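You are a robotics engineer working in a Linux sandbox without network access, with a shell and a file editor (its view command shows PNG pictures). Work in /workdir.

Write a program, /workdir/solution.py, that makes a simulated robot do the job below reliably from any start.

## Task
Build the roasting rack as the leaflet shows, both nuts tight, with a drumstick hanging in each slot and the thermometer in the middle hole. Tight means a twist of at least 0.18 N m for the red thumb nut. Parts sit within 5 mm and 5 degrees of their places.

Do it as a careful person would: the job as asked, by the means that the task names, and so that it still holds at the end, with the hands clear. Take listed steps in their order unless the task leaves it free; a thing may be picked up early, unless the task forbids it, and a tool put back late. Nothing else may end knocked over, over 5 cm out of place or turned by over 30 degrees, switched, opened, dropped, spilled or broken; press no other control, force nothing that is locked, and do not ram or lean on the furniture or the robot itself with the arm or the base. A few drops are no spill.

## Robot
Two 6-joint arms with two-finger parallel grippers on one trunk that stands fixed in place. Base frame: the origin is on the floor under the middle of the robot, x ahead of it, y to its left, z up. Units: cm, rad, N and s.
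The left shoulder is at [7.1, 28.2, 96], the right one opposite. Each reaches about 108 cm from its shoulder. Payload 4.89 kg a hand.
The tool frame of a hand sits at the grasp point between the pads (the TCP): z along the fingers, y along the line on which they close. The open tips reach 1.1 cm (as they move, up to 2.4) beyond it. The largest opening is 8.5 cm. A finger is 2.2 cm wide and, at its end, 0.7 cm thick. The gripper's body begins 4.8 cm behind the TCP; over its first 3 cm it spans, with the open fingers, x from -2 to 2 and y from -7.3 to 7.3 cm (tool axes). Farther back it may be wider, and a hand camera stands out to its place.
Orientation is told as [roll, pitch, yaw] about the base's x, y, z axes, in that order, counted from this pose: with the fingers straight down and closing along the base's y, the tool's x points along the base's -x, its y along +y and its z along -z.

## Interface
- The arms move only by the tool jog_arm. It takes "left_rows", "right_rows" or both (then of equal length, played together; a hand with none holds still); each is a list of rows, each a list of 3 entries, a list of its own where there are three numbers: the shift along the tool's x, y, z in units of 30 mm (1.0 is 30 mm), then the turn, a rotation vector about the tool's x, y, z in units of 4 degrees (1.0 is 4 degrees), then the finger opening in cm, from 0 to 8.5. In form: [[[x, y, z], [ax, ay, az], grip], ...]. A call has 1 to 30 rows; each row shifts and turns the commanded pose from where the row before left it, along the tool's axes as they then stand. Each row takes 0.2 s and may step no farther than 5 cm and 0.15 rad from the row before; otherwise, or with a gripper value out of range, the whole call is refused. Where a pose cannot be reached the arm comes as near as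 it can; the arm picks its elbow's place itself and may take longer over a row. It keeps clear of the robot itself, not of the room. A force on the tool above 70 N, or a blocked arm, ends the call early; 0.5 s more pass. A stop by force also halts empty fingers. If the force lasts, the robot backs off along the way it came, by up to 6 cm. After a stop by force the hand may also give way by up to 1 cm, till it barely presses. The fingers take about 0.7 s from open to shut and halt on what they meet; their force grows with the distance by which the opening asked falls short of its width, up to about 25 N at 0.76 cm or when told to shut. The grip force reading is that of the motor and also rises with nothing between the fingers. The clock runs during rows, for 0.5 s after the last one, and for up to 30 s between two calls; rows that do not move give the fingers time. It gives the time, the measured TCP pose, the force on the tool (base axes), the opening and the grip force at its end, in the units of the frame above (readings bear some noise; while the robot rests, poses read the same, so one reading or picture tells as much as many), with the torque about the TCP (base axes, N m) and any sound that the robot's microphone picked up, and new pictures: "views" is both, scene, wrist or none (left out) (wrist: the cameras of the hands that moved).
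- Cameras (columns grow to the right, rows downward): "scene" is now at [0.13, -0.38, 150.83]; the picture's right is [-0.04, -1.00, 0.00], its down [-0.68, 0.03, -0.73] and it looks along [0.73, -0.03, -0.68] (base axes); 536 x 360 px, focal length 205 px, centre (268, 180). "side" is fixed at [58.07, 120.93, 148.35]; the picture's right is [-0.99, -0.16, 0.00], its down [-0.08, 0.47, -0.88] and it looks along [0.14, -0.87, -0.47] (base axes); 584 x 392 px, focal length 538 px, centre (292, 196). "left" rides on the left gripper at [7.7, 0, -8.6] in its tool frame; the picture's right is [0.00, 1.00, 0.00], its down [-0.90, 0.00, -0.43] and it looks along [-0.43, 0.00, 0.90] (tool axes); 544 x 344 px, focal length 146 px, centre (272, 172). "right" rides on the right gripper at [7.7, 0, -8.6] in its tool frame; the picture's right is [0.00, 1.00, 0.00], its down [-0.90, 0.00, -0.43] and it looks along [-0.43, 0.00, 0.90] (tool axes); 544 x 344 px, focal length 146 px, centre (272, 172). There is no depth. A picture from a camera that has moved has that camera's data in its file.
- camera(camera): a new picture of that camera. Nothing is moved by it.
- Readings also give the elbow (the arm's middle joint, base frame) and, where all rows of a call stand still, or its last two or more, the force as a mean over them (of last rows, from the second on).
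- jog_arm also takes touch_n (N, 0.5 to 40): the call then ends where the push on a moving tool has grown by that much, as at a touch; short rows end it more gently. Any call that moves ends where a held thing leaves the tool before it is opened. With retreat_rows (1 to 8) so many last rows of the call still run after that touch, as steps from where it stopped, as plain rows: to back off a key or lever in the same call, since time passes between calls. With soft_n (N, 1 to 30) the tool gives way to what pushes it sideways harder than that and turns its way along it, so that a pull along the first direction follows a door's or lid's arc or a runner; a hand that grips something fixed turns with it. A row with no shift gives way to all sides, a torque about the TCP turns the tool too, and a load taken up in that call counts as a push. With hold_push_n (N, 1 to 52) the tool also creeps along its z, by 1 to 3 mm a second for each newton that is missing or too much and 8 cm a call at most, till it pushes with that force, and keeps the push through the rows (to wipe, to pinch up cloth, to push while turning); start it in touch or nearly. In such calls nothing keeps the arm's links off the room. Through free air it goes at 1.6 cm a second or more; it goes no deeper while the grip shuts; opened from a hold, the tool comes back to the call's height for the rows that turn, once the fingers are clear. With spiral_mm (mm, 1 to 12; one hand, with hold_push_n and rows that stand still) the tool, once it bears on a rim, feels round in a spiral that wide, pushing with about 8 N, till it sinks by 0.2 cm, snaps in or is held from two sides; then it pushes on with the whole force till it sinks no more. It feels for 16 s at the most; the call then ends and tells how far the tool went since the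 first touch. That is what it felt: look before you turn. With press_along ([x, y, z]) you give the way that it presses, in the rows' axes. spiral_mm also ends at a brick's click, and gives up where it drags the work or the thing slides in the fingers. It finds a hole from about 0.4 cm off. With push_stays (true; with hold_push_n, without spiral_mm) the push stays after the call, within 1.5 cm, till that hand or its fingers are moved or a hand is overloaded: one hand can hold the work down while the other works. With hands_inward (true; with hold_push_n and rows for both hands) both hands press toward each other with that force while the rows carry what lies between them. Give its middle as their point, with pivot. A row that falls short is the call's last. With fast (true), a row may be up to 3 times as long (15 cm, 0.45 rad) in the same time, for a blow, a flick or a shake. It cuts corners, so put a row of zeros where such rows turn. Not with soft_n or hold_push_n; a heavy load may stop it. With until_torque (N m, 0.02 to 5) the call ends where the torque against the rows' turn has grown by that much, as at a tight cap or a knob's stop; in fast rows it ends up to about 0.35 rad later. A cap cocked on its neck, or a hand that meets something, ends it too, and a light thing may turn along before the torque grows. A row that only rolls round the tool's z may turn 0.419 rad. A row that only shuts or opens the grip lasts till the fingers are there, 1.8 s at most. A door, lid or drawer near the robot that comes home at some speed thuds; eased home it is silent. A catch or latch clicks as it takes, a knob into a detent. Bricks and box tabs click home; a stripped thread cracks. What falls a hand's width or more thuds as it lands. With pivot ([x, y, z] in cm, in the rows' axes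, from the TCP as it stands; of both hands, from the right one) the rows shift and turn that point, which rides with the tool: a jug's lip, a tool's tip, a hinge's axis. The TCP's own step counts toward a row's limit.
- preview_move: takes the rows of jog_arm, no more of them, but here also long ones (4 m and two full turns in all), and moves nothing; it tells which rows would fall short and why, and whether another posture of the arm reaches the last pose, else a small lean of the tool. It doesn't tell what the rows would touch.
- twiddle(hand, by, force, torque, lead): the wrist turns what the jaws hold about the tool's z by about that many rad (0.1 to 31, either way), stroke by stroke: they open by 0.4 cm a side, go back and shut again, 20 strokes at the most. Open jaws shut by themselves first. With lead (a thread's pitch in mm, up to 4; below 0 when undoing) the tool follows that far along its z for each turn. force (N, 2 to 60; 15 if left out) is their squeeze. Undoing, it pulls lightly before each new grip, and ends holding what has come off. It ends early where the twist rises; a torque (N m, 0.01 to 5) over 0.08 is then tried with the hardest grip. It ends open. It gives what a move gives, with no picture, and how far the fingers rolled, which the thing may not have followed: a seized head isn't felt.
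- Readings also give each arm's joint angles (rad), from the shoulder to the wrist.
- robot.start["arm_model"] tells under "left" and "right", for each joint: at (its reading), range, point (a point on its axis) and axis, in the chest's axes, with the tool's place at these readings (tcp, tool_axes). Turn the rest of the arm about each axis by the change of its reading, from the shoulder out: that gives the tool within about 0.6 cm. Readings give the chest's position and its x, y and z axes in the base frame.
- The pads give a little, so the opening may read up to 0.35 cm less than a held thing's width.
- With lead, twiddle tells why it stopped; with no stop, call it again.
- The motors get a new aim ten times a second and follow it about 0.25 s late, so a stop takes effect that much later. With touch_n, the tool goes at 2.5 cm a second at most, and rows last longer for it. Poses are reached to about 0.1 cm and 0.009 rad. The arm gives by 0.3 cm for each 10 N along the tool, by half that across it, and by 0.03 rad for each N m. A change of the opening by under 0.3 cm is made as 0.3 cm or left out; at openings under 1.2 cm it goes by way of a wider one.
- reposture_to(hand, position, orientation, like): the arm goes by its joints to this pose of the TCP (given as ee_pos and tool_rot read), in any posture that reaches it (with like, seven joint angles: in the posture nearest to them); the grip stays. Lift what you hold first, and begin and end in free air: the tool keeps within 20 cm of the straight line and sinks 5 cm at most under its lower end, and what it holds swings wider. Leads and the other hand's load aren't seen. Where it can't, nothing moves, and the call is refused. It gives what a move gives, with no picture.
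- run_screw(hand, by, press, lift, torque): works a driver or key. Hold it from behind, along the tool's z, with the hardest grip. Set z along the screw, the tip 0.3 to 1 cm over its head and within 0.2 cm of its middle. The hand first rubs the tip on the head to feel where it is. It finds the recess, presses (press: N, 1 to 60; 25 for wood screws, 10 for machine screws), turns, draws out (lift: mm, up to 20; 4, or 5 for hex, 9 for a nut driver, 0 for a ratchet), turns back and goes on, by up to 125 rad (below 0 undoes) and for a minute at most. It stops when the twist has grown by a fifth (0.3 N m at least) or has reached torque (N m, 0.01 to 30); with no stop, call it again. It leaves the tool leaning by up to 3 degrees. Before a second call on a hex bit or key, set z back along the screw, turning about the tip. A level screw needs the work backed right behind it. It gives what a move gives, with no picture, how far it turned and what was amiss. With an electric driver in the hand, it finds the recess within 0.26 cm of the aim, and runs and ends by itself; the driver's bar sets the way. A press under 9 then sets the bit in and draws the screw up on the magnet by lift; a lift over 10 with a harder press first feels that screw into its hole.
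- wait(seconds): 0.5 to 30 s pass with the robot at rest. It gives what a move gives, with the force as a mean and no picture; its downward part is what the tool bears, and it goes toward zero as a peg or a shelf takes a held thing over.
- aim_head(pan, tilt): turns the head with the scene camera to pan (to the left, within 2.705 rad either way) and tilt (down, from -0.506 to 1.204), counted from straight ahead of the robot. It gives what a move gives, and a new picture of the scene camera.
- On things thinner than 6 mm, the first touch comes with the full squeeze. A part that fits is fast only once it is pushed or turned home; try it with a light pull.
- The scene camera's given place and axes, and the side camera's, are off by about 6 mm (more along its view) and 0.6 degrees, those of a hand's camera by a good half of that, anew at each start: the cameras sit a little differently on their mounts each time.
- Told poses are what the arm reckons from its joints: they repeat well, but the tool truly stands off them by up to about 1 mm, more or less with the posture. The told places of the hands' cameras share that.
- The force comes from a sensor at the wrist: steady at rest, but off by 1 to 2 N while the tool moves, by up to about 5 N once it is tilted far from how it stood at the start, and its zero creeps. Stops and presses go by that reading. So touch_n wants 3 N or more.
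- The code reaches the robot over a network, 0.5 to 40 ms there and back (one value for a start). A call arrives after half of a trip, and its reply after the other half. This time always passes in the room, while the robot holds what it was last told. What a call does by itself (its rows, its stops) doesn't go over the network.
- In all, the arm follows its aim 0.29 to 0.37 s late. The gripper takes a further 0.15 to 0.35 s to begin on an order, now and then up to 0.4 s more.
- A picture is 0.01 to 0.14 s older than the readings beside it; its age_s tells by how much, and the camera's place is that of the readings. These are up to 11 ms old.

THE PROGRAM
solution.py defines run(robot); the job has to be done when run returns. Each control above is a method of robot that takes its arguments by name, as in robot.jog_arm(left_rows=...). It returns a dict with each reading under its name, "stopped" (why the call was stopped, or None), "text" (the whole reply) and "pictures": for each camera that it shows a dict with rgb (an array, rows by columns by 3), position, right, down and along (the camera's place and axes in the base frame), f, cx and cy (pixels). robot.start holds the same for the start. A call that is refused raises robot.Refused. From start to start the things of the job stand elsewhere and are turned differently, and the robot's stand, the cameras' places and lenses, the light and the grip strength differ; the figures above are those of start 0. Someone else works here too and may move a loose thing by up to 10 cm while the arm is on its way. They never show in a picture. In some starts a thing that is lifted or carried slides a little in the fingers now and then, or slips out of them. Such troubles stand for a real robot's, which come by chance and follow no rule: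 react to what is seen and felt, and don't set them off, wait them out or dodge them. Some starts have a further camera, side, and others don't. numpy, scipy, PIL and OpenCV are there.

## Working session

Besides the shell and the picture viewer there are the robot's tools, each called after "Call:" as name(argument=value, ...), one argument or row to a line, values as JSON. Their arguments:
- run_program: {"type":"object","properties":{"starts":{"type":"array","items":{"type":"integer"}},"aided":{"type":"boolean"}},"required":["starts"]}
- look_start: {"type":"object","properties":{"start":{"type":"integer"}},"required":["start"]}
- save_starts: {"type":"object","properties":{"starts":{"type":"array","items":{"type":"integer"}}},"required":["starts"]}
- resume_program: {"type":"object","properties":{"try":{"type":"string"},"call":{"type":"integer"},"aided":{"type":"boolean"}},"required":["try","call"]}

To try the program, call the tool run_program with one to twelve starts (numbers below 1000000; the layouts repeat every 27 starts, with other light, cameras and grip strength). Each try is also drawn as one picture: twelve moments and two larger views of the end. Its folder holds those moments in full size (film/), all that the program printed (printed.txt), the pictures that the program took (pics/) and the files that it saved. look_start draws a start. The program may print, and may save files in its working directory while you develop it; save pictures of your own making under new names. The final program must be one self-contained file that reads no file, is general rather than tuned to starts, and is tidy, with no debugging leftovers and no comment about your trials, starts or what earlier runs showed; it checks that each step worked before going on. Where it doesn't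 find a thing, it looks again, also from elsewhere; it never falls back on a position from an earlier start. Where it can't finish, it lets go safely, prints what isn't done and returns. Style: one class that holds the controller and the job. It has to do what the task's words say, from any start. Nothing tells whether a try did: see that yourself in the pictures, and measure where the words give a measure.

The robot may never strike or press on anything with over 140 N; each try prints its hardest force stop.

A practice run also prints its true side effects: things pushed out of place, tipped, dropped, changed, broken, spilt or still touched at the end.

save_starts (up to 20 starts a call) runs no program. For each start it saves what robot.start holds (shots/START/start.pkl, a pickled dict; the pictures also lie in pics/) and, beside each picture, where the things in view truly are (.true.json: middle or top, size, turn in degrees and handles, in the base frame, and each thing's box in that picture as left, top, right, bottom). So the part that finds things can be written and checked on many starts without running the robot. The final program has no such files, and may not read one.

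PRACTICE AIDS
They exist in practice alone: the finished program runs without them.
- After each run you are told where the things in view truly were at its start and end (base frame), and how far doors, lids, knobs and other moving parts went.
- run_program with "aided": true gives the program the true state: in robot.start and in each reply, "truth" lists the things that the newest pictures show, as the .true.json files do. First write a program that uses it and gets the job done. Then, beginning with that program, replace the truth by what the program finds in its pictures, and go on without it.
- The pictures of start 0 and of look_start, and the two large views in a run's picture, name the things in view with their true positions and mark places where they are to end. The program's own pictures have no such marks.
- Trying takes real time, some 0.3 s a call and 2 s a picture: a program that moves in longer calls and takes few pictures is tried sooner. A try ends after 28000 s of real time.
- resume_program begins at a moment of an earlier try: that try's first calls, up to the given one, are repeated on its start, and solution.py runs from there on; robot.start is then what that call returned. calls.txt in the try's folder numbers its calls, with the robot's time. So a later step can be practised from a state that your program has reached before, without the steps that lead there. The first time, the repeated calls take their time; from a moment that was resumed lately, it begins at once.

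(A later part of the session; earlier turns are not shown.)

View /workdir/v/a.png

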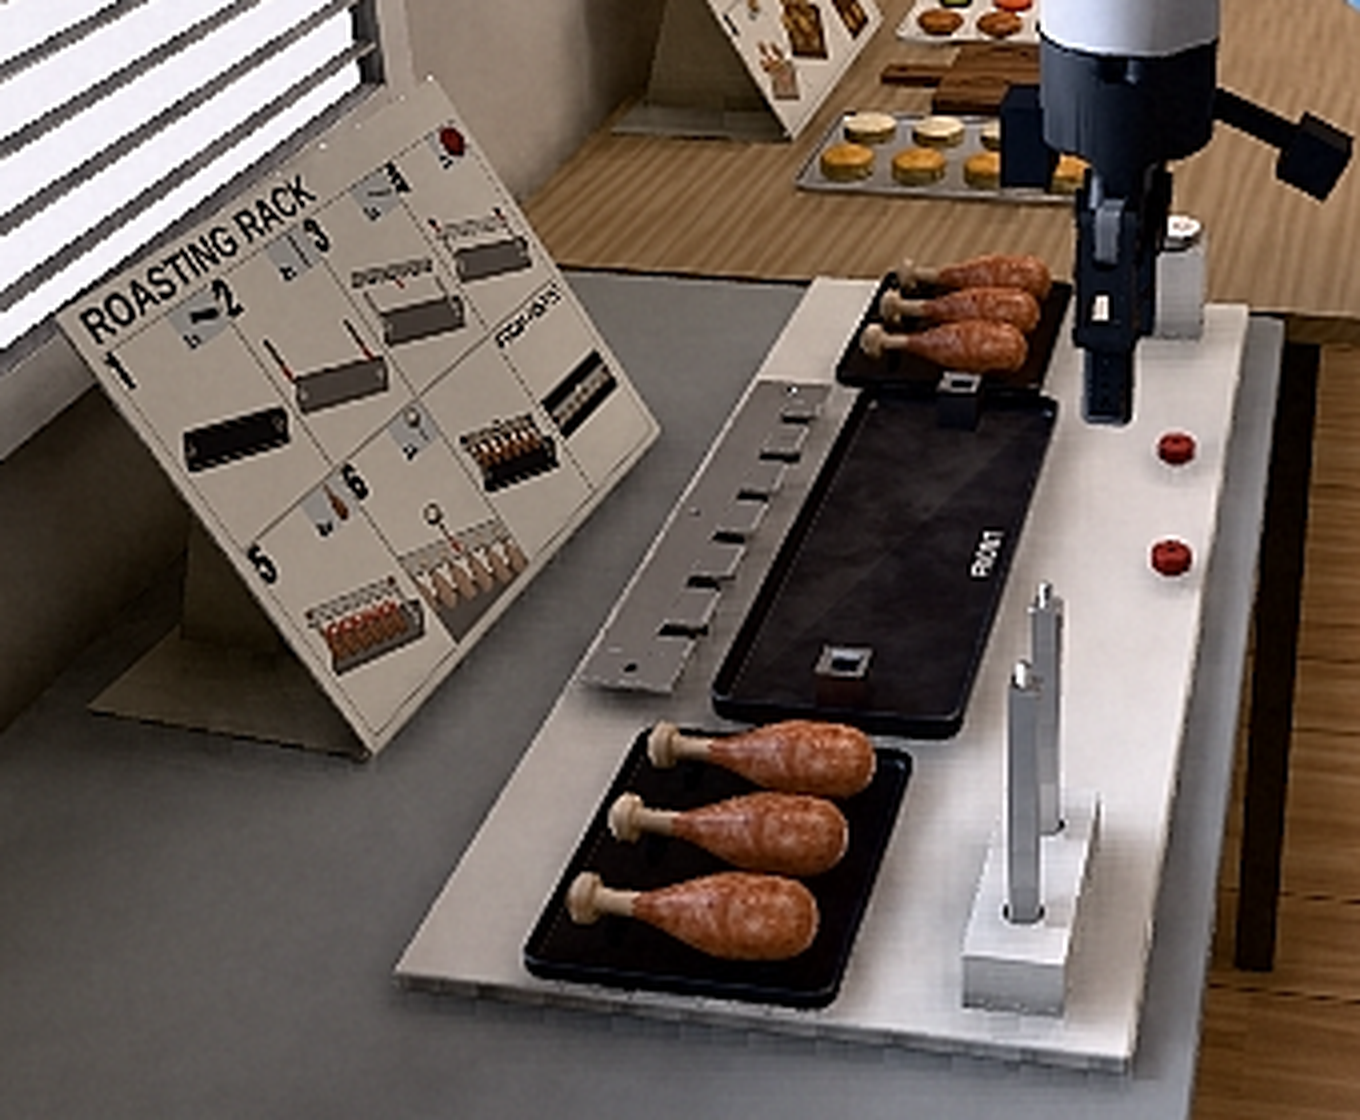

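Call:
save_starts(
  starts=[14,15,16,17,18,19,20,21,22,23,24,25,26],
)

```text
shots/14: start.pkl, pics/000_scene.true.json, pics/000_right.true.json, pics/000_left.true.json, pics/000_side.true.json
shots/15: start.pkl, pics/000_scene.true.json, pics/000_right.true.json, pics/000_left.true.json, pics/000_side.true.json
shots/16: start.pkl, pics/000_scene.true.json, pics/000_right.true.json, pics/000_left.true.json, pics/000_side.true.json
shots/17: start.pkl, pics/000_scene.true.json, pics/000_right.true.json, pics/000_left.true.json, pics/000_side.true.json
shots/18: start.pkl, pics/000_scene.true.json, pics/000_right.true.json, pics/000_left.true.json, pics/000_side.true.json
shots/19: start.pkl, pics/000_scene.true.json, pics/000_right.true.json, pics/000_left.true.json, pics/000_side.true.json
shots/20: start.pkl, pics/000_scene.true.json, pics/000_right.true.json, pics/000_left.true.json, pics/000_side.true.json
shots/21: start.pkl, pics/000_scene.true.json, pics/000_right.true.json, pics/000_left.true.json, pics/000_side.true.json
shots/22: start.pkl, pics/000_scene.true.json, pics/000_right.true.json, pics/000_left.true.json, pics/000_side.true.json
shots/23: start.pkl, pics/000_scene.true.json, pics/000_right.true.json, pics/000_left.true.json, pics/000_side.true.json
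shots/24: start.pkl, pics/000_scene.true.json, pics/000_right.true.json, pics/000_left.true.json, pics/000_side.true.json
shots/25: start.pkl, pics/000_scene.true.json, pics/000_right.true.json, pics/000_left.true.json, pics/000_side.true.json
shots/26: start.pkl, pics/000_scene.true.json, pics/000_right.true.json, pics/000_left.true.json, pics/000_side.true.json
```

Call:
look_start(
  start=10,
)

```text
time: 0.0
left_ee_pos: [52.08, 20.77, 110.59]
left_tool_rot: [0.0, 0.0, 0.0]
left_wrist_force: [0.0, 0.0, 0.0]
left_torque: [0.0, 0.0, 0.0]
left_finger_gap: 8.53
left_grasp_force: 0.0
left_joint angles: [0.164, -0.002, 0.0, 1.667, 1.665, 1.571, 0.166]
left_elbow: [5.79, 41.3, 138.51]
right_ee_pos: [59.04, -24.37, 102.12]
right_tool_rot: [0.0, 0.0, 0.0]
right_wrist_force: [0.0, 0.0, 0.0]
right_torque: [0.0, 0.0, 0.0]
right_finger_gap: 8.53
right_grasp_force: 0.0
right_joint angles: [0.079, 0.162, 0.0, 1.71, 1.873, 1.571, 0.079]
right_elbow: [12.8, -40.81, 137.91]
chest position: [-0.0, -0.0, 96.0]
chest axes: [[1.0, 0.0, 0.0], [0.0, 1.0, 0.0], [0.0, 0.0, 1.0]]
head pan, tilt: [-0.017, 0.75]
pictures: runs/003_start10/pics/000_scene.png, runs/003_start10/pics/000_right.png, runs/003_start10/pics/000_left.png, runs/003_start10/pics/000_side.png
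```

```bash
cd /workdir; cat > tools/summ.py <<'E'
import json,glob,pickle,sys,os
import numpy as np
for s in sorted(int(x) for x in os.listdir('shots')):
    d=pickle.load(open(f'shots/{s}/start.pkl','rb'))
    T={}
    for f in glob.glob(f'shots/{s}/pics/*.true.json'):
        for t in json.load(open(f))['things']:
            T[(t['name'],tuple(t['centre']))]=t
    g=lambda n:[(t['centre'][0],t['centre'][1],t['yaw']) for k,t in sorted(T.items()) if n in t['name']]
    print(s,'side' in d['pictures'],'rail',g('rail'),'th',g('thermo'),'post',g('post'),'nut',g('nut'),'pan',g('pan'),len(g('drum')),set(t['yaw'] for t in T.values() if 'drum' in t['name']), set(t['name'] for t in T.values())-{'oven thermometer','rack post','red thumb nut','slotted rail','spiced drumstick','ribbed meat tray','drip pan'})
E
python3 tools/summ.py
```

```text
0 True rail [(97.0, 1.0, -90.0)] th [(70.5, -37.5, -90.0)] post [(70.5, 32.5, -90.0), (70.5, 39.5, -90.0)] nut [(66.9, 0.5, -21.0), (68.0, -14.7, -77.0)] pan [] 6 {-90.0} set()
1 True rail [(102.0, 1.0, -90.0)] th [(75.5, -37.5, -90.0)] post [(75.5, 32.5, -90.0), (75.5, 39.5, -90.0)] nut [(69.9, -7.6, -59.0), (72.1, -32.4, 166.0)] pan [] 6 {-90.0} set()
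2 True rail [(97.0, 1.0, -90.0)] th [(70.5, -37.5, -90.0)] post [(70.5, 32.5, -90.0), (70.5, 39.5, -90.0)] nut [(67.8, -31.0, -41.0), (70.2, -5.4, 131.0)] pan [] 6 {-90.0} set()
3 True rail [(97.0, 6.0, -90.0)] th [(70.5, -32.5, -90.0)] post [(70.5, 37.5, -90.0), (70.5, 44.5, -90.0)] nut [(66.4, -9.8, 142.0), (73.8, -9.7, 166.0)] pan [] 6 {-90.0} set()
4 True rail [(97.0, 11.0, -90.0)] th [(70.5, -27.5, -90.0)] post [(70.5, 42.5, -90.0), (70.5, 49.5, -90.0)] nut [(65.7, 15.4, 42.0), (67.6, 9.8, -158.0)] pan [] 6 {-90.0} set()
5 True rail [(102.1, -4.0, -90.0)] th [(75.5, -42.5, -90.0)] post [(75.5, 27.5, -90.0), (75.5, 34.5, -90.0)] nut [(71.4, -25.1, -86.0), (104.3, -33.1, -124.0)] pan [] 6 {-90.0} set()
6 True rail [(97.0, 11.0, -90.0)] th [(70.5, -27.5, -90.0)] post [(70.5, 42.5, -90.0), (70.5, 49.5, -90.0)] nut [(72.9, 2.6, -148.0), (99.2, -12.8, -171.0)] pan [] 6 {-90.0} set()
7 True rail [(97.0, -4.0, -90.0)] th [(70.5, -42.5, -90.0)] post [(70.5, 27.5, -90.0), (70.5, 34.5, -90.0)] nut [(65.3, -18.3, 44.0), (72.5, -9.8, -172.0)] pan [] 6 {-90.0} set()
8 True rail [(102.0, -4.0, -90.0)] th [(75.5, -42.5, -90.0)] post [(75.5, 27.5, -90.0), (75.5, 34.5, -90.0)] nut [(72.8, -14.0, -82.0), (77.4, -10.8, -85.0)] pan [] 6 {-90.0} set()
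9 True rail [(97.0, 6.0, -90.0)] th [(70.5, -32.5, -90.0)] post [(70.5, 37.5, -90.0), (70.5, 44.5, -90.0)] nut [(69.0, -5.5, -76.0), (100.6, -22.6, 48.0)] pan [] 6 {-90.0} set()
10 True rail [(97.0, -4.0, -90.0)] th [(70.5, -42.5, -90.0)] post [(70.5, 27.5, -90.0), (70.5, 34.5, -90.0)] nut [(71.6, -17.9, 178.0), (72.7, -47.3, 89.0)] pan [(84.5, -4.0, -90.0)] 6 {-90.0} {'white prep board'}
11 True rail [(97.1, -4.0, -90.0)] th [(70.5, -42.5, -90.0)] post [(70.5, 27.5, -90.0), (70.5, 34.5, -90.0)] nut [(69.3, -1.2, 55.0), (71.8, -16.1, 15.0)] pan [] 6 {-90.0} set()
12 True rail [(97.0, 6.0, -90.0)] th [(70.5, -32.5, -90.0)] post [(70.5, 37.5, -90.0), (70.5, 44.5, -90.0)] nut [(65.4, -33.1, 104.0), (68.5, 10.8, -9.0)] pan [] 6 {-90.0} set()
13 True rail [(97.0, 1.0, -90.0)] th [(70.5, -37.5, -90.0)] post [(70.5, 32.5, -90.0), (70.5, 39.5, -90.0)] nut [(68.1, -3.4, 159.0), (73.2, -16.7, 161.0)] pan [] 6 {-90.0} set()
14 True rail [(102.0, 6.0, -90.0)] th [(75.5, -32.5, -90.0)] post [(75.5, 37.5, -90.0), (75.5, 44.5, -90.0)] nut [(70.4, 7.6, -149.0), (71.0, -25.5, -29.0)] pan [(89.5, 6.0, -90.0)] 6 {-90.0} {'white prep board'}
15 True rail [(97.0, 6.0, -90.0)] th [(70.5, -32.5, -90.0)] post [(70.5, 37.5, -90.0), (70.5, 44.5, -90.0)] nut [(70.3, -2.2, 144.0), (70.5, -9.1, 31.0)] pan [(84.5, 6.0, -90.0)] 6 {-90.0} {'white prep board'}
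16 True rail [(102.0, -4.0, -90.0)] th [(75.5, -42.5, -90.0)] post [(75.5, 27.5, -90.0), (75.5, 34.5, -90.0)] nut [(70.7, -25.7, -156.0), (77.3, -31.2, 16.0)] pan [] 6 {-90.0} set()
17 True rail [(97.0, 6.0, -90.0)] th [(70.5, -32.5, -90.0)] post [(70.5, 37.5, -90.0), (70.5, 44.5, -90.0)] nut [(68.5, -5.7, -2.0), (74.2, -22.6, -120.0)] pan [] 6 {-90.0} {'right grocery cupboard drawer'}
18 True rail [(97.0, 1.0, -90.0)] th [(70.5, -37.5, -90.0)] post [(70.5, 32.5, -90.0), (70.5, 39.5, -90.0)] nut [(63.5, -35.8, -103.0), (70.9, -30.4, 34.0)] pan [] 6 {-90.0} set()
19 True rail [(102.0, 6.0, -90.0)] th [(75.5, -32.5, -90.0)] post [(75.5, 37.5, -90.0), (75.5, 44.5, -90.0)] nut [(70.8, -17.1, 0.0), (79.4, -18.1, -12.0)] pan [] 6 {-90.0} {'right grocery cupboard drawer'}
20 True rail [(97.0, -4.0, -90.0)] th [(70.5, -42.5, -90.0)] post [(70.5, 27.5, -90.0), (70.5, 34.5, -90.0)] nut [(65.0, -24.6, -40.0), (100.9, -28.7, 55.0)] pan [] 6 {-90.0} {'right grocery cupboard drawer'}
21 True rail [(102.0, 6.0, -90.0)] th [(75.5, -32.5, -90.0)] post [(75.5, 37.5, -90.0), (75.5, 44.5, -90.0)] nut [(73.2, 0.6, -35.0), (76.8, -12.4, 104.0)] pan [(89.5, 6.0, -90.0)] 6 {-90.0} {'white prep board'}
22 True rail [(97.0, 11.0, -90.0)] th [(70.5, -27.5, -90.0)] post [(70.5, 42.5, -90.0), (70.5, 49.5, -90.0)] nut [(63.2, 0.7, 92.0), (73.1, -7.3, 137.0)] pan [] 6 {-90.0} set()
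23 True rail [(97.0, 1.0, -90.0)] th [(70.5, -37.5, -90.0)] post [(70.5, 32.5, -90.0), (70.5, 39.5, -90.0)] nut [(69.9, -10.7, -26.0), (71.2, -25.6, 73.0)] pan [] 6 {-90.0} set()
24 True rail [(97.0, 1.0, -90.0)] th [(70.5, -37.5, -90.0)] post [(70.5, 32.5, -90.0), (70.5, 39.5, -90.0)] nut [(71.2, -8.9, 17.0), (73.6, -17.7, -58.0)] pan [(84.5, 1.0, -90.0)] 6 {-90.0} {'white prep board'}
25 True rail [(102.0, -4.0, -90.0)] th [(75.5, -42.5, -90.0)] post [(75.5, 27.5, -90.0), (75.5, 34.5, -90.0)] nut [(72.3, 0.3, -29.0), (80.1, -31.7, -43.0)] pan [(89.5, -4.0, -90.0)] 6 {-90.0} {'white prep board'}
26 True rail [(102.0, 11.0, -90.0)] th [(75.5, -27.5, -90.0)] post [(75.5, 42.5, -90.0), (75.5, 49.5, -90.0)] nut [(72.1, 12.7, 110.0), (77.5, 13.6, -112.0)] pan [] 6 {-90.0} {'white prep board'}
```

```bash
cd /workdir; grep -h -o '{"name": "white prep board[^}]*}' shots/*/pics/*.json | sort -u | head -4;  grep -h -o '{"name": "drip pan[^}]*}' shots/*/pics/*.json | head -2; grep -h -o '{"name": "right groc[^}]*}' shots/*/pics/*.json | head -2; python3 -c "
from PIL import Image
ims=[Image.open(f'shots/{s}/pics/000_scene.png') for s in range(0,27,2)][:12]
W=Image.new('RGB',(536*3,360*4))
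for i,im in enumerate(ims): W.paste(im,((i%3)*536,(i//3)*360))
W.save('v/a.png')
ims=[Image.open(f'runs/003_start10/pics/000_{c}.png') for c in ['scene','side','left','right']]
W=Image.new('RGB',(584*2,392*2))
for i,im in enumerate(ims): W.paste(im,((i%2)*584,(i//2)*392))
W.resize((1752,1176),Image.LANCZOS).save('v/b.png')
"
```

```text
{"name": "white prep board", "centre": [83.0, -4.0, 78.4], "size": [88.0, 37.0, 8.9], "yaw": -90.0, "tilt": 0, "foot_top_z": [74.0, 82.9], "box": [152, 150, 400, 216]}
{"name": "white prep board", "centre": [83.0, -4.0, 78.4], "size": [88.0, 37.0, 8.9], "yaw": -90.0, "tilt": 0, "foot_top_z": [74.0, 82.9], "box": [179, 156, 529, 254]}
{"name": "white prep board", "centre": [83.0, -4.0, 78.4], "size": [88.0, 37.0, 8.9], "yaw": -90.0, "tilt": 0, "foot_top_z": [74.0, 82.9], "box": [190, 147, 523, 373]}
{"name": "white prep board", "centre": [83.0, -4.0, 78.4], "size": [88.0, 37.0, 8.9], "yaw": -90.0, "tilt": 0, "foot_top_z": [74.0, 82.9], "box": [46, 168, 331, 246]}
{"name": "drip pan", "centre": [84.5, -4.0, 77.2], "size": [42.0, 15.0, 3.6], "yaw": -90.0, "tilt": 0, "foot_top_z": [75.4, 79.0], "box": [144, 201, 263, 234]}
{"name": "drip pan", "centre": [84.5, -4.0, 77.2], "size": [42.0, 15.0, 3.6], "yaw": -90.0, "tilt": 0, "foot_top_z": [75.4, 79.0], "box": [270, 199, 419, 240]}
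{"name": "right grocery cupboard drawer", "centre": [18.8, 88.7, 78.3], "handles": [[18.8, 66.9, 79.9]], "moves": "slides", "axis": [0.0, -1.0, 0.0], "now": 0.0, "shut_open": [0.0, 36.0], "box": [280, 0, 307, 132]}
{"name": "right grocery cupboard drawer", "centre": [18.8, 88.7, 78.3], "handles": [[18.8, 66.9, 79.9]], "moves": "slides", "axis": [0.0, -1.0, 0.0], "now": 0.0, "shut_open": [0.0, 36.0]}
```

View /workdir/v/a.png

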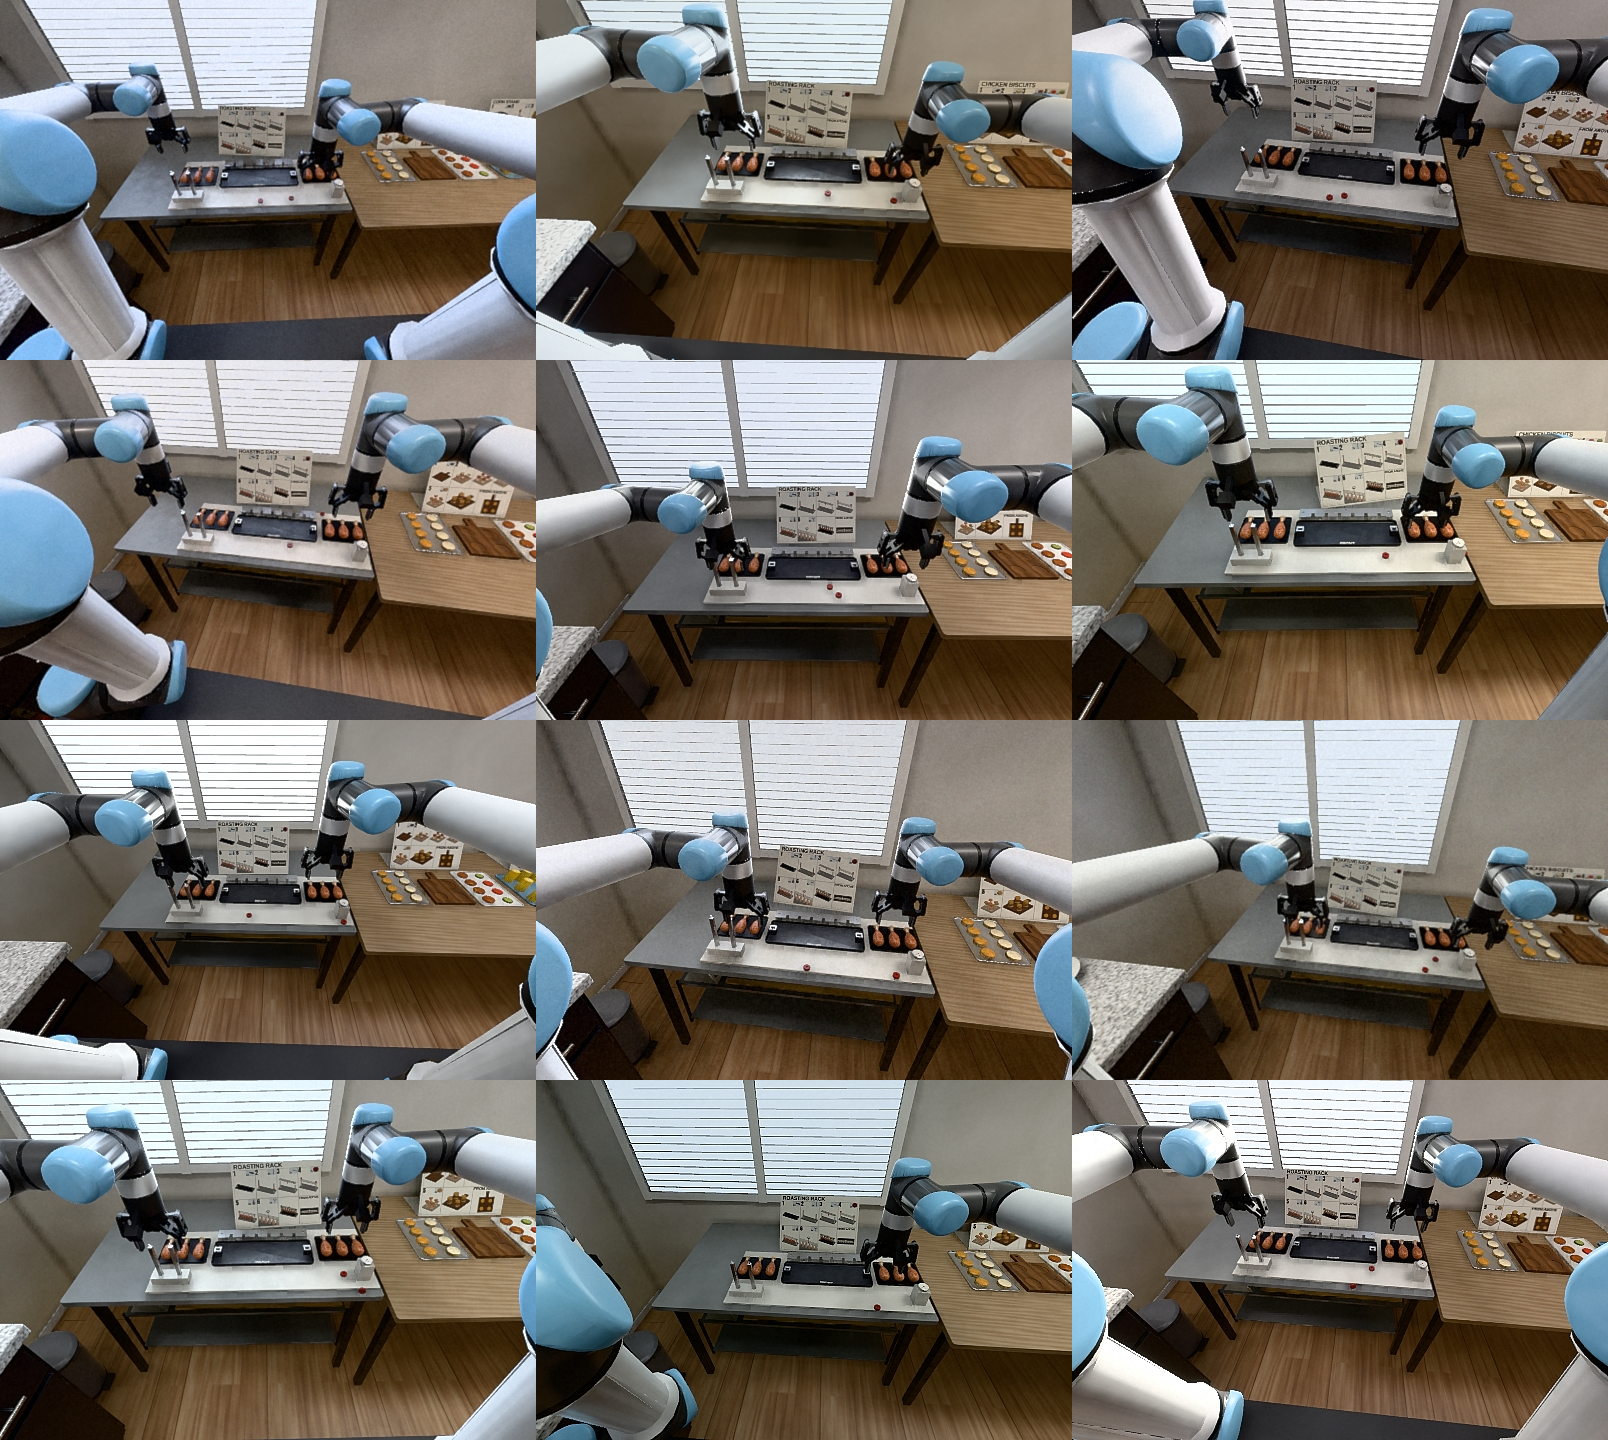

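View /workdir/v/b.png

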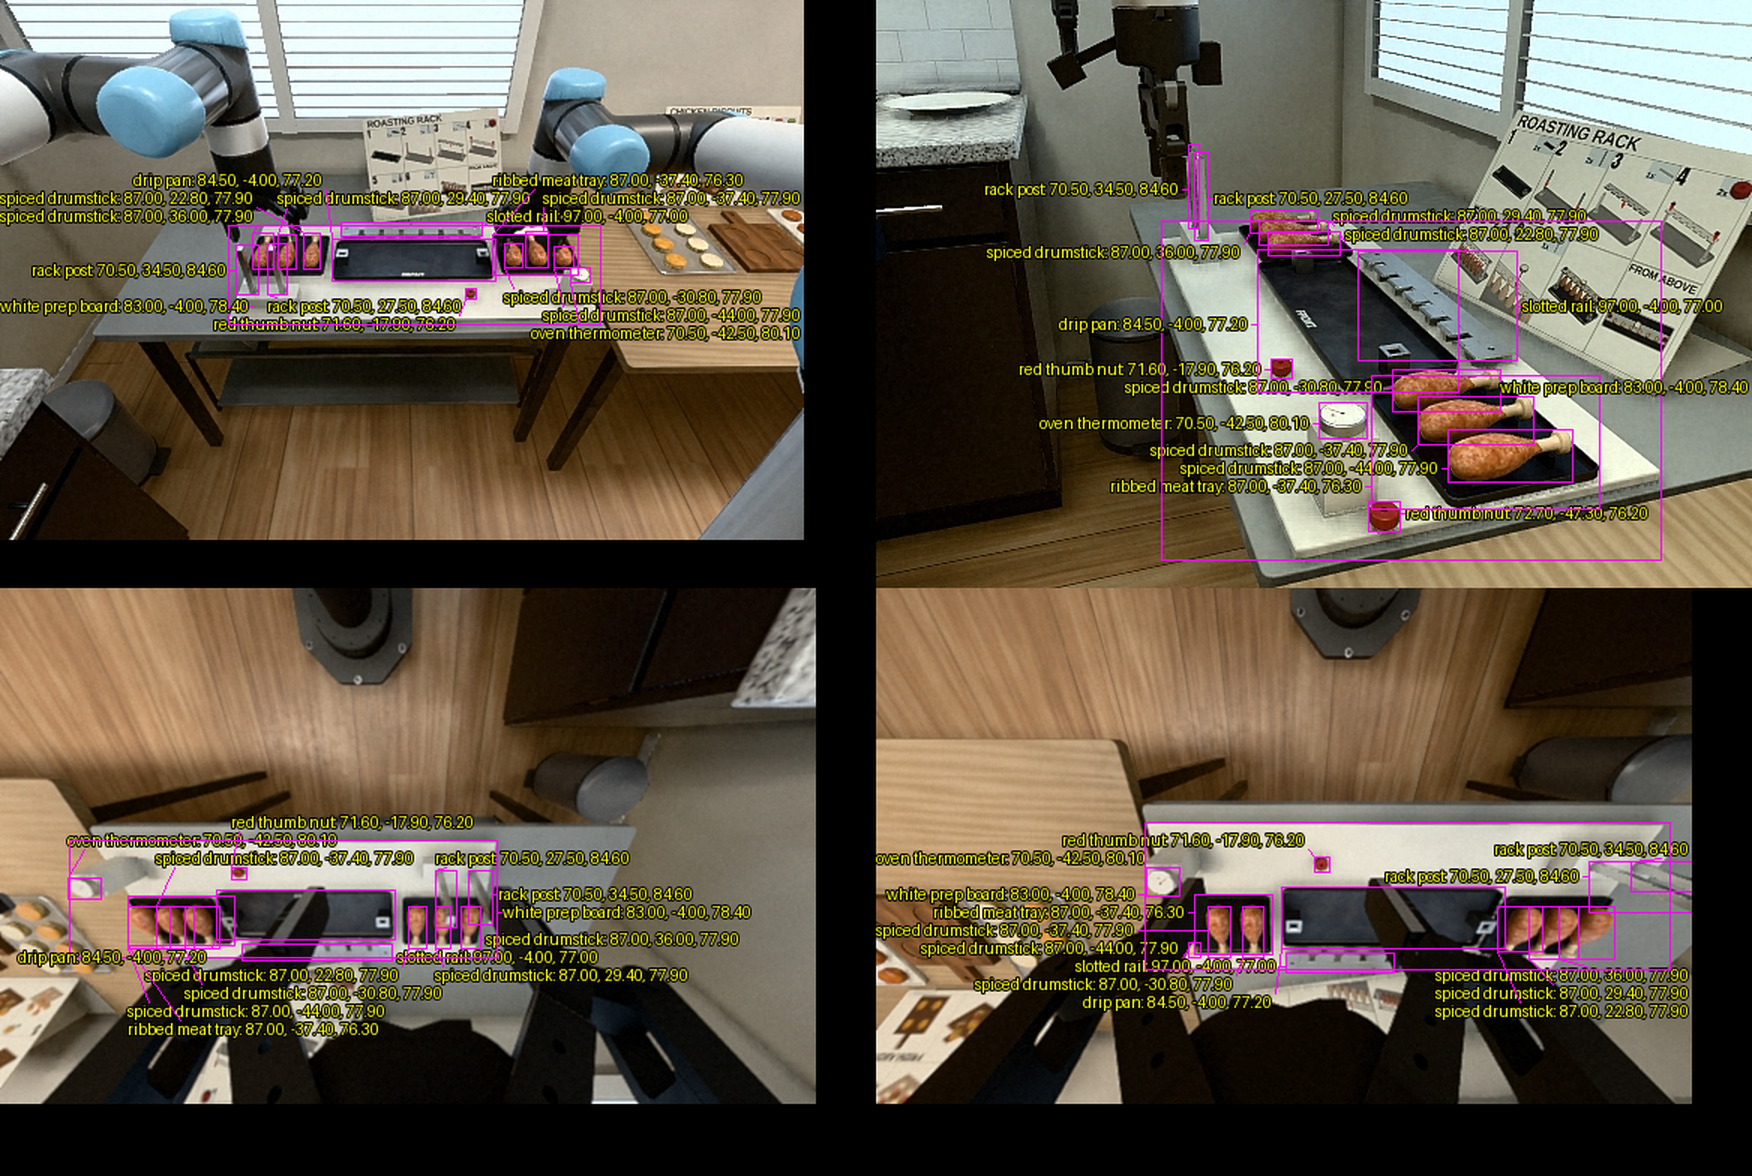

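```bash
cd /workdir; cat > lib.py <<'E'
import numpy as np, json
from scipy.spatial.transform import Rotation as Rot
R0=np.diag([-1.,1.,-1.])
def rpy2R(r): return Rot.from_euler('xyz',r).as_matrix()@R0
def R2rpy(R): return Rot.from_matrix(R@R0).as_euler('xyz')
def ori(tilt=0,yaw=0,spin=0):
    "tilt forward (deg) of fingers, heading yaw of the tilt, spin about the tool z first"
    return Rot.from_euler('z',yaw,degrees=True).as_matrix()@Rot.from_euler('y',-tilt,degrees=True).as_matrix()@Rot.from_euler('z',spin,degrees=True).as_matrix()@R0
class C:
    def __init__(s,robot):
        s.r=robot; s.last=robot.start
        s.cmd={h:s.pose(h) for h in('left','right')}
        s.grip={h:min(8.5,s.last[h+'_finger_gap']) for h in('left','right')}
        s.n=0
    def pose(s,h): return np.array(s.last[h+'_ee_pos'],float),rpy2R(s.last[h+'_tool_rot'])
    def rows(s,h,p,R,grip=None,step=3.,turn=0.12,frm=None):
        p0,Ra=frm or s.cmd[h]; p=np.array(p,float)
        rv=Rot.from_matrix(Ra.T@R).as_rotvec()
        n=max(1,int(np.ceil(max(np.linalg.norm(p-p0)/step,np.linalg.norm(rv)/turn))))
        g=s.grip[h] if grip is None else grip
        out=[];Rc=Ra
        for i in range(n):
            out.append([list(Rc.T@(p-p0)/n/3.),list(np.degrees(rv/n)/4),g])
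            Rc=Rc@Rot.from_rotvec(rv/n).as_matrix()
        return out
    def show(s,h,tag=''):
        l=s.last
        print(tag,h,'t',l['time'],'p',l[h+'_ee_pos'],'rot',l[h+'_tool_rot'],'F',l[h+'_wrist_force'],'T',l[h+'_torque'],'gap',l[h+'_finger_gap'],l[h+'_grasp_force'],'q',l[h+'_joint angles'],'stop',l['stopped'])
    def move(s,h,p=None,R=None,grip=None,step=3.,turn=0.12,views='none',tag='',**kw):
        p=s.cmd[h][0] if p is None else np.array(p,float); R=s.cmd[h][1] if R is None else R
        rows=s.rows(h,p,R,grip,step,turn)
        if grip is not None: s.grip[h]=grip
        while rows:
            part,rows=rows[:30],rows[30:]
            s.last=s.r.jog_arm(**{h+'_rows':part},views=views if not rows else 'none',**kw)
            if s.last['stopped']: break
        s.cmd[h]=(p,R)
        if s.last['stopped']: s.cmd[h]=s.pose(h)
        s.show(h,tag+' err %s'%np.round(s.pose(h)[0]-p,2))
        return s.last
    def pic(s,cam):
        r=s.r.camera(camera=cam); return r['pictures'][cam]
    def truth(s,name,r=None):
        r=r or s.r.start
        return [t for t in r['truth'] if name in t['name']]
E
cat > solution.py <<'E'
import sys,os
sys.path.insert(0,'/workdir')
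print(os.getcwd(), os.path.exists('/workdir/lib.py'))
from lib import *
def run(robot):
    c=C(robot)
    print(type(robot.start['truth']), str(robot.start['truth'])[:600])
    h='left'
    r=c.move(h,[80,10,108],ori(30,-10),views='wrist')
    print(r['text'])
    c.move(h,[97,4,100],ori(55,0,180-170),views='wrist')
    c.move(h,[103,4,97],ori(65,0,0),views='wrist')
    c.move(h,[97,1,86],ori(30,0,0),views='wrist')
    c.move(h,[97,15,83],ori(25,0,0),views='wrist')
    c.move(h,[86,19,84],ori(0,0,0),views='wrist')
    c.move(h,[88,28,85],ori(0,0,0),views='wrist')
    c.move(h,[88,28,100],ori(0,0,0))
    c.move(h,[72,32.5,97],ori(0,0,0),views='wrist')
    h='right'
    c.move(h,[72,-37.5,88],ori(0,0,0),views='wrist')
    c.move(h,[69,-14.7,88],ori(0,0,0))
    c.move(h,[69,-14.7,80],ori(0,0,0),views='wrist')
E
```

```text
(no output)
```

Call:
run_program(
  starts=[0],
  aided=true,
)

```text
start 0: the program ran to its end; ended at 22 s after 12 calls; force stops 0; side effects: none; picture: runs/004_start0/film.png
truly, at the start (base frame, cm): rack post middle [70.5, 39.5, 84.6], turned -90.0 degrees; rack post middle [70.5, 32.5, 84.6], turned -90.0 degrees; slotted rail middle [97.0, 1.0, 77.0], turned -90.0 degrees; spiced drumstick middle [87.0, 41.0, 77.9], turned -90.0 degrees; spiced drumstick middle [87.0, 34.4, 77.9], turned -90.0 degrees; spiced drumstick middle [87.0, 27.8, 77.9], turned -90.0 degrees; spiced drumstick middle [87.0, -25.8, 77.9], turned -90.0 degrees; spiced drumstick middle [87.0, -32.4, 77.9], turned -90.0 degrees; spiced drumstick middle [87.0, -39.0, 77.9], turned -90.0 degrees; oven thermometer middle [70.5, -37.5, 80.1], turned -90.0 degrees; red thumb nut middle [66.9, 0.5, 76.2], turned -21.0 degrees; red thumb nut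 middle [68.0, -14.7, 76.2], turned -77.0 degrees; ribbed meat tray middle [87.0, 34.4, 76.3], turned -90.0 degrees
truly, at the end (base frame, cm): rack post middle [70.5, 39.5, 84.6], turned -90.0 degrees; rack post middle [70.5, 32.5, 84.6], turned -90.0 degrees; slotted rail middle [97.0, 1.0, 77.0], turned -90.0 degrees; spiced drumstick middle [87.0, 41.0, 77.9], turned -90.0 degrees; spiced drumstick middle [87.0, 34.4, 77.9], turned -90.0 degrees; spiced drumstick middle [87.0, 27.8, 77.9], turned -90.0 degrees; spiced drumstick middle [87.0, -25.8, 77.9], turned -90.0 degrees; spiced drumstick middle [87.0, -32.4, 77.9], turned -90.0 degrees; spiced drumstick middle [87.0, -39.0, 77.9], turned -90.0 degrees; oven thermometer middle [70.5, -37.5, 80.1], turned -90.0 degrees; red thumb nut middle [66.9, 0.5, 76.2], turned -21.0 degrees; red thumb nut middle [68.0, -14.7, 76.2], turned -77.0 degrees; white prep board middle [83.0, 1.0, 78.4], turned -90.0 degrees; drip pan middle [84.5, 1.0, 77.2], turned -90.0 degrees; ribbed meat tray middle [87.0, -32.4, 76.3], turned -90.0 degrees; ribbed meat tray middle [87.0, 34.4, 76.3], turned -90.0 degrees
, 0.042, 0.0, 1.768, 1.808, 1.571, 0.187]
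right_elbow: [7.61, -41.01, 138.5]
left joints allow a turn about the tool's z of: [3.142, -2.967]
chest position: [-0.01, -0.01, 96.01]
chest axes: [[1.0, -0.0001, 0.0002], [0.0001, 1.0, 0.0], [-0.0002, 0.0, 1.0]]
head pan, tilt: [-0.044, 0.745]
 err [ 0.01  0.07 -0.01] left t 4.7 p [97.01, 4.07, 99.99] rot [-0.248, -0.936, 0.3] F [-4.1, 1.4, -1.4] T [-0.12, -0.49, -0.17] gap 8.51 0.1 q [0.321, 1.025, 0.0, 0.864, 2.82, 1.827, 0.365] stop None
 err [-0.03  0.06  0.13] left t 5.9 p [102.97, 4.06, 97.13] rot [0.005, -1.127, -0.007] F [-4.8, 1.0, -0.7] T [-0.09, -0.39, -0.16] gap 8.51 0.0 q [0.307, 1.276, 0.0, 0.546, 2.932, 1.848, 0.133] stop None
 err [-0.11  0.01 -0.01] left t 7.7 p [96.89, 1.01, 85.99] rot [0.0, -0.525, 0.002] F [-2.2, 1.1, -0.6] T [-0.13, -0.29, -0.1] gap 8.51 0.1 q [0.328, 1.258, 0.0, 0.49, 2.25, 1.735, 0.29] stop None
 err [-0.08  0.    0.06] left t 9.4 p [96.92, 15.0, 83.06] rot [-0.002, -0.436, 0.0] F [-1.8, 0.5, -1.1] T [-0.05, -0.28, -0.05] gap 8.51 0.1 q [0.164, 1.119, 0.0, 0.812, 2.361, 1.639, 0.15] stop None
 err [-0.11  0.08  0.06] left t 10.8 p [85.89, 19.08, 84.06] rot [-0.006, -0.002, 0.002] F [-0.2, 0.4, 0.6] T [-0.06, -0.02, -0.02] gap 8.51 0.1 q [0.115, 0.956, 0.0, 0.932, 1.89, 1.566, 0.119] stop None
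 err [-0.09  0.02  0.04] left t 12.2 p [87.91, 28.02, 85.04] rot [-0.006, 0.0, 0.002] F [0.0, -0.3, 0.3] T [0.06, 0.0, -0.02] gap 8.51 0.0 q [0.005, 0.949, 0.0, 0.92, 1.868, 1.566, 0.007] stop None
 err [-0.02 -0.01 -0.02] left t 13.9 p [87.98, 27.99, 99.98] rot [-0.005, 0.002, 0.002] F [-0.2, -0.1, -0.4] T [0.01, 0.0, 0.0] gap 8.51 0.1 q [0.005, 0.885, 0.0, 0.653, 1.538, 1.566, 0.009] stop None
 err [-0.06  0.07  0.01] left t 15.7 p [71.94, 32.57, 97.01] rot [-0.005, -0.002, 0.002] F [0.0, 0.1, 0.2] T [-0.02, 0.01, 0.01] gap 8.51 0.0 q [-0.063, 0.445, 0.0, 1.47, 1.915, 1.566, -0.059] stop None
 err [-0.02 -0.05 -0.03] right t 18.6 p [71.98, -37.55, 87.97] rot [0.002, 0.002, 0.0] F [0.0, 0.2, 0.4] T [-0.03, -0.01, 0.0] gap 8.51 0.1 q [-0.138, 0.527, 0.0, 1.595, 2.121, 1.569, -0.138] stop None
 err [-0.01 -0.01 -0.03] right t 20.8 p [68.99, -14.71, 87.97] rot [-0.002, 0.0, 0.0] F [-0.1, -0.3, -0.3] T [0.05, -0.03, 0.01] gap 8.51 0.2 q [0.213, 0.579, 0.0, 1.51, 2.087, 1.573, 0.213] stop None
 err [-0.04 -0.04 -0.04] right t 22.0 p [68.96, -14.74, 79.96] rot [0.0, 0.0, 0.0] F [-0.1, -0.2, 0.2] T [0.03, -0.02, 0.02] gap 8.51 0.0 q [0.213, 0.686, 0.0, 1.567, 2.253, 1.571, 0.213] stop None
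```

```bash
cd /workdir; ls runs/004_start0 runs/004_start0/pics | head -60; head -c 2500 runs/004_start0/printed.txt; cat runs/004_start0/calls.txt | cut -c1-200 | head -5
cat > tools/mont.py <<'E'
import sys
from PIL import Image
# mont.py out cols scale [crop=l,t,r,b] files...
out,cols,sc=sys.argv[1],int(sys.argv[2]),float(sys.argv[3]); fs=sys.argv[4:]
crop=None; ims=[]
for f in fs:
    if f.startswith('crop='): crop=tuple(map(int,f[5:].split(','))) if f[5:] else None; continue
    im=Image.open(f).convert('RGB')
    if crop: im=im.crop(crop)
    ims.append(im.resize((int(im.width*sc),int(im.height*sc)),Image.BICUBIC))
w=max(i.width for i in ims);h=max(i.height for i in ims)
W=Image.new('RGB',(w*cols,h*((len(ims)+cols-1)//cols)))
for i,im in enumerate(ims): W.paste(im,((i%cols)*w,(i//cols)*h))
W.save(out)
E
```

```text
runs/004_start0:
calls.txt
film
film.png
pics
printed.txt
solution.py

runs/004_start0/pics:
000_left.json
000_left.png
000_right.json
000_right.png
000_scene.json
000_scene.png
000_side.json
000_side.png
001_left.json
001_left.png
002_left.json
002_left.png
003_left.json
003_left.png
005_left.json
005_left.png
006_left.json
006_left.png
007_left.json
007_left.png
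008_left.json
008_left.png
011_left.json
011_left.png
012_right.json
012_right.png
015_right.json
015_right.png
/workdir/runs/004_start0 True
<class 'list'> [{'name': 'rack post', 'centre': [70.5, 39.5, 84.6], 'size': [1.4, 1.4, 17.6], 'yaw': -90.0, 'tilt': 0, 'foot_top_z': [75.8, 93.4]}, {'name': 'rack post', 'centre': [70.5, 32.5, 84.6], 'size': [1.4, 1.4, 17.6], 'yaw': -90.0, 'tilt': 0, 'foot_top_z': [75.8, 93.4]}, {'name': 'slotted rail', 'centre': [97.0, 1.0, 77.0], 'size': [40.4, 5.7, 0.5], 'yaw': -90.0, 'tilt': 0, 'foot_top_z': [76.8, 77.3]}, {'name': 'spiced drumstick', 'centre': [87.0, 41.0, 77.9], 'size': [4.3, 4.3, 12.6], 'yaw': -90.0, 'tilt': 90, 'foot_top_z': [75.2, 80.5]}, {'name': 'spiced drumstick', 'centre': [87.0, 34.4, 77.9], 's
 err [0.   0.03 0.02] left t 2.5 p [80.0, 10.03, 108.02] rot [0.004, -0.525, -0.176] F [-2.8, 1.1, -0.8] T [-0.17, -0.39, -0.07] gap 8.51 0.0 q [0.253, 0.511, 0.0, 1.295, 2.328, 1.613, 0.068] stop None
time: 2.5
left_ee_pos: [80.0, 10.03, 108.02]
left_tool_rot: [0.004, -0.525, -0.176]
left_wrist_force: [-2.8, 1.1, -0.8]
left_torque: [-0.17, -0.39, -0.07]
left_finger_gap: 8.51
left_grasp_force: 0.0
left_joint angles: [0.253, 0.511, 0.0, 1.295, 2.328, 1.613, 0.068]
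left_elbow: [25.9, 36.12, 133.08]
right_ee_pos: [52.5, -19.61, 105.03]
right_tool_rot: [0.0, 0.0, 0.0]
right_wrist_force: [0.1, -0.1, -0.2]
right_torque: [-0.01, 0.02, 0.0]
right_finger_gap: 8.51
right_grasp_force: 0.0
right_joint angles: [0.187, 0.042, 0.0, 1.768, 1.808, 1.571, 0.187]
right_elbow: [7.61, -41.01, 138.5]
left joints allow a turn about the tool's z of: [3.142, -2.967]
chest position: [-0.01, -0.01, 96.01]
chest axes: [[1.0, -0.0001, 0.0002], [0.0001, 1.0, 0.0], [-0.0002, 0.0, 1.0]]
head pan, tilt: [-0.044, 0.745]
 err [ 0.01  0.07 -0.01] left t 4.7 p [97.01, 4.07, 99.99] rot [-0.248, -0.936, 0.3] F [-4.1, 1.4, -1.4] T [-0.12, -0.49, -0.17] gap 8.51 0.1 q [0.321, 1.025, 0.0, 0.864, 2.82, 1.827, 0.365] stop None
 err [-0.03  0.06  0.13] left t 5.9 p [102.97, 4.06, 97.13] rot [0.005, -1.127, -0.007] F [-4.8, 1.0, -0.7] T [-0.09, -0.39, -0.16] gap 8.51 0.0 q [0.307, 1.276, 0.0, 0.546, 2.932, 1.848, 0.133] stop None
 err [-0.11  0.01 -0.01] left t 7.7 p [96.89, 1.01, 85.99] rot [0.0, -0.525, 0.002] F [-2.2, 1.1, -0.6] T [-0.13, -0.29, -0.1] gap 8.51 0.1 q [0.328, 1.258, 0.0, 0.49, 2.25, 1.735, 0.29] stop None
 err [-0.08  0.    0.06] left t 9.4 p [96.92, 15.0, 83.06] rot [-0.002, -0.436, 0.0] F [-1.8, 0.5, -1.1] T [-0.05, -0.28, -0.05] gap 8.51 0.1 q [0.164, 1.119, 0.0, 0.812, 2.361, 1.639, 0.15] stop None
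 err [-0.11  0.08  0.06] left t 10.8 p [85.89, 11 2.5 s jog_arm
2 4.7 s jog_arm
3 5.9 s jog_arm
4 7.7 s jog_arm
5 9.4 s jog_arm
```

```bash
cd /workdir; P=runs/004_start0/pics; python3 - <<'E'
from PIL import Image
P='/workdir/runs/004_start0/pics/'
im=Image.open(P+'003_left.png').rotate(180); im.resize((1632,1032),Image.BICUBIC).save('/workdir/v/a.png')
E
python3 tools/mont.py v/b.png 2 1.7 $P/005_left.png $P/006_left.png $P/007_left.png $P/008_left.png $P/011_left.png $P/012_right.png
```

```text
(no output)
```

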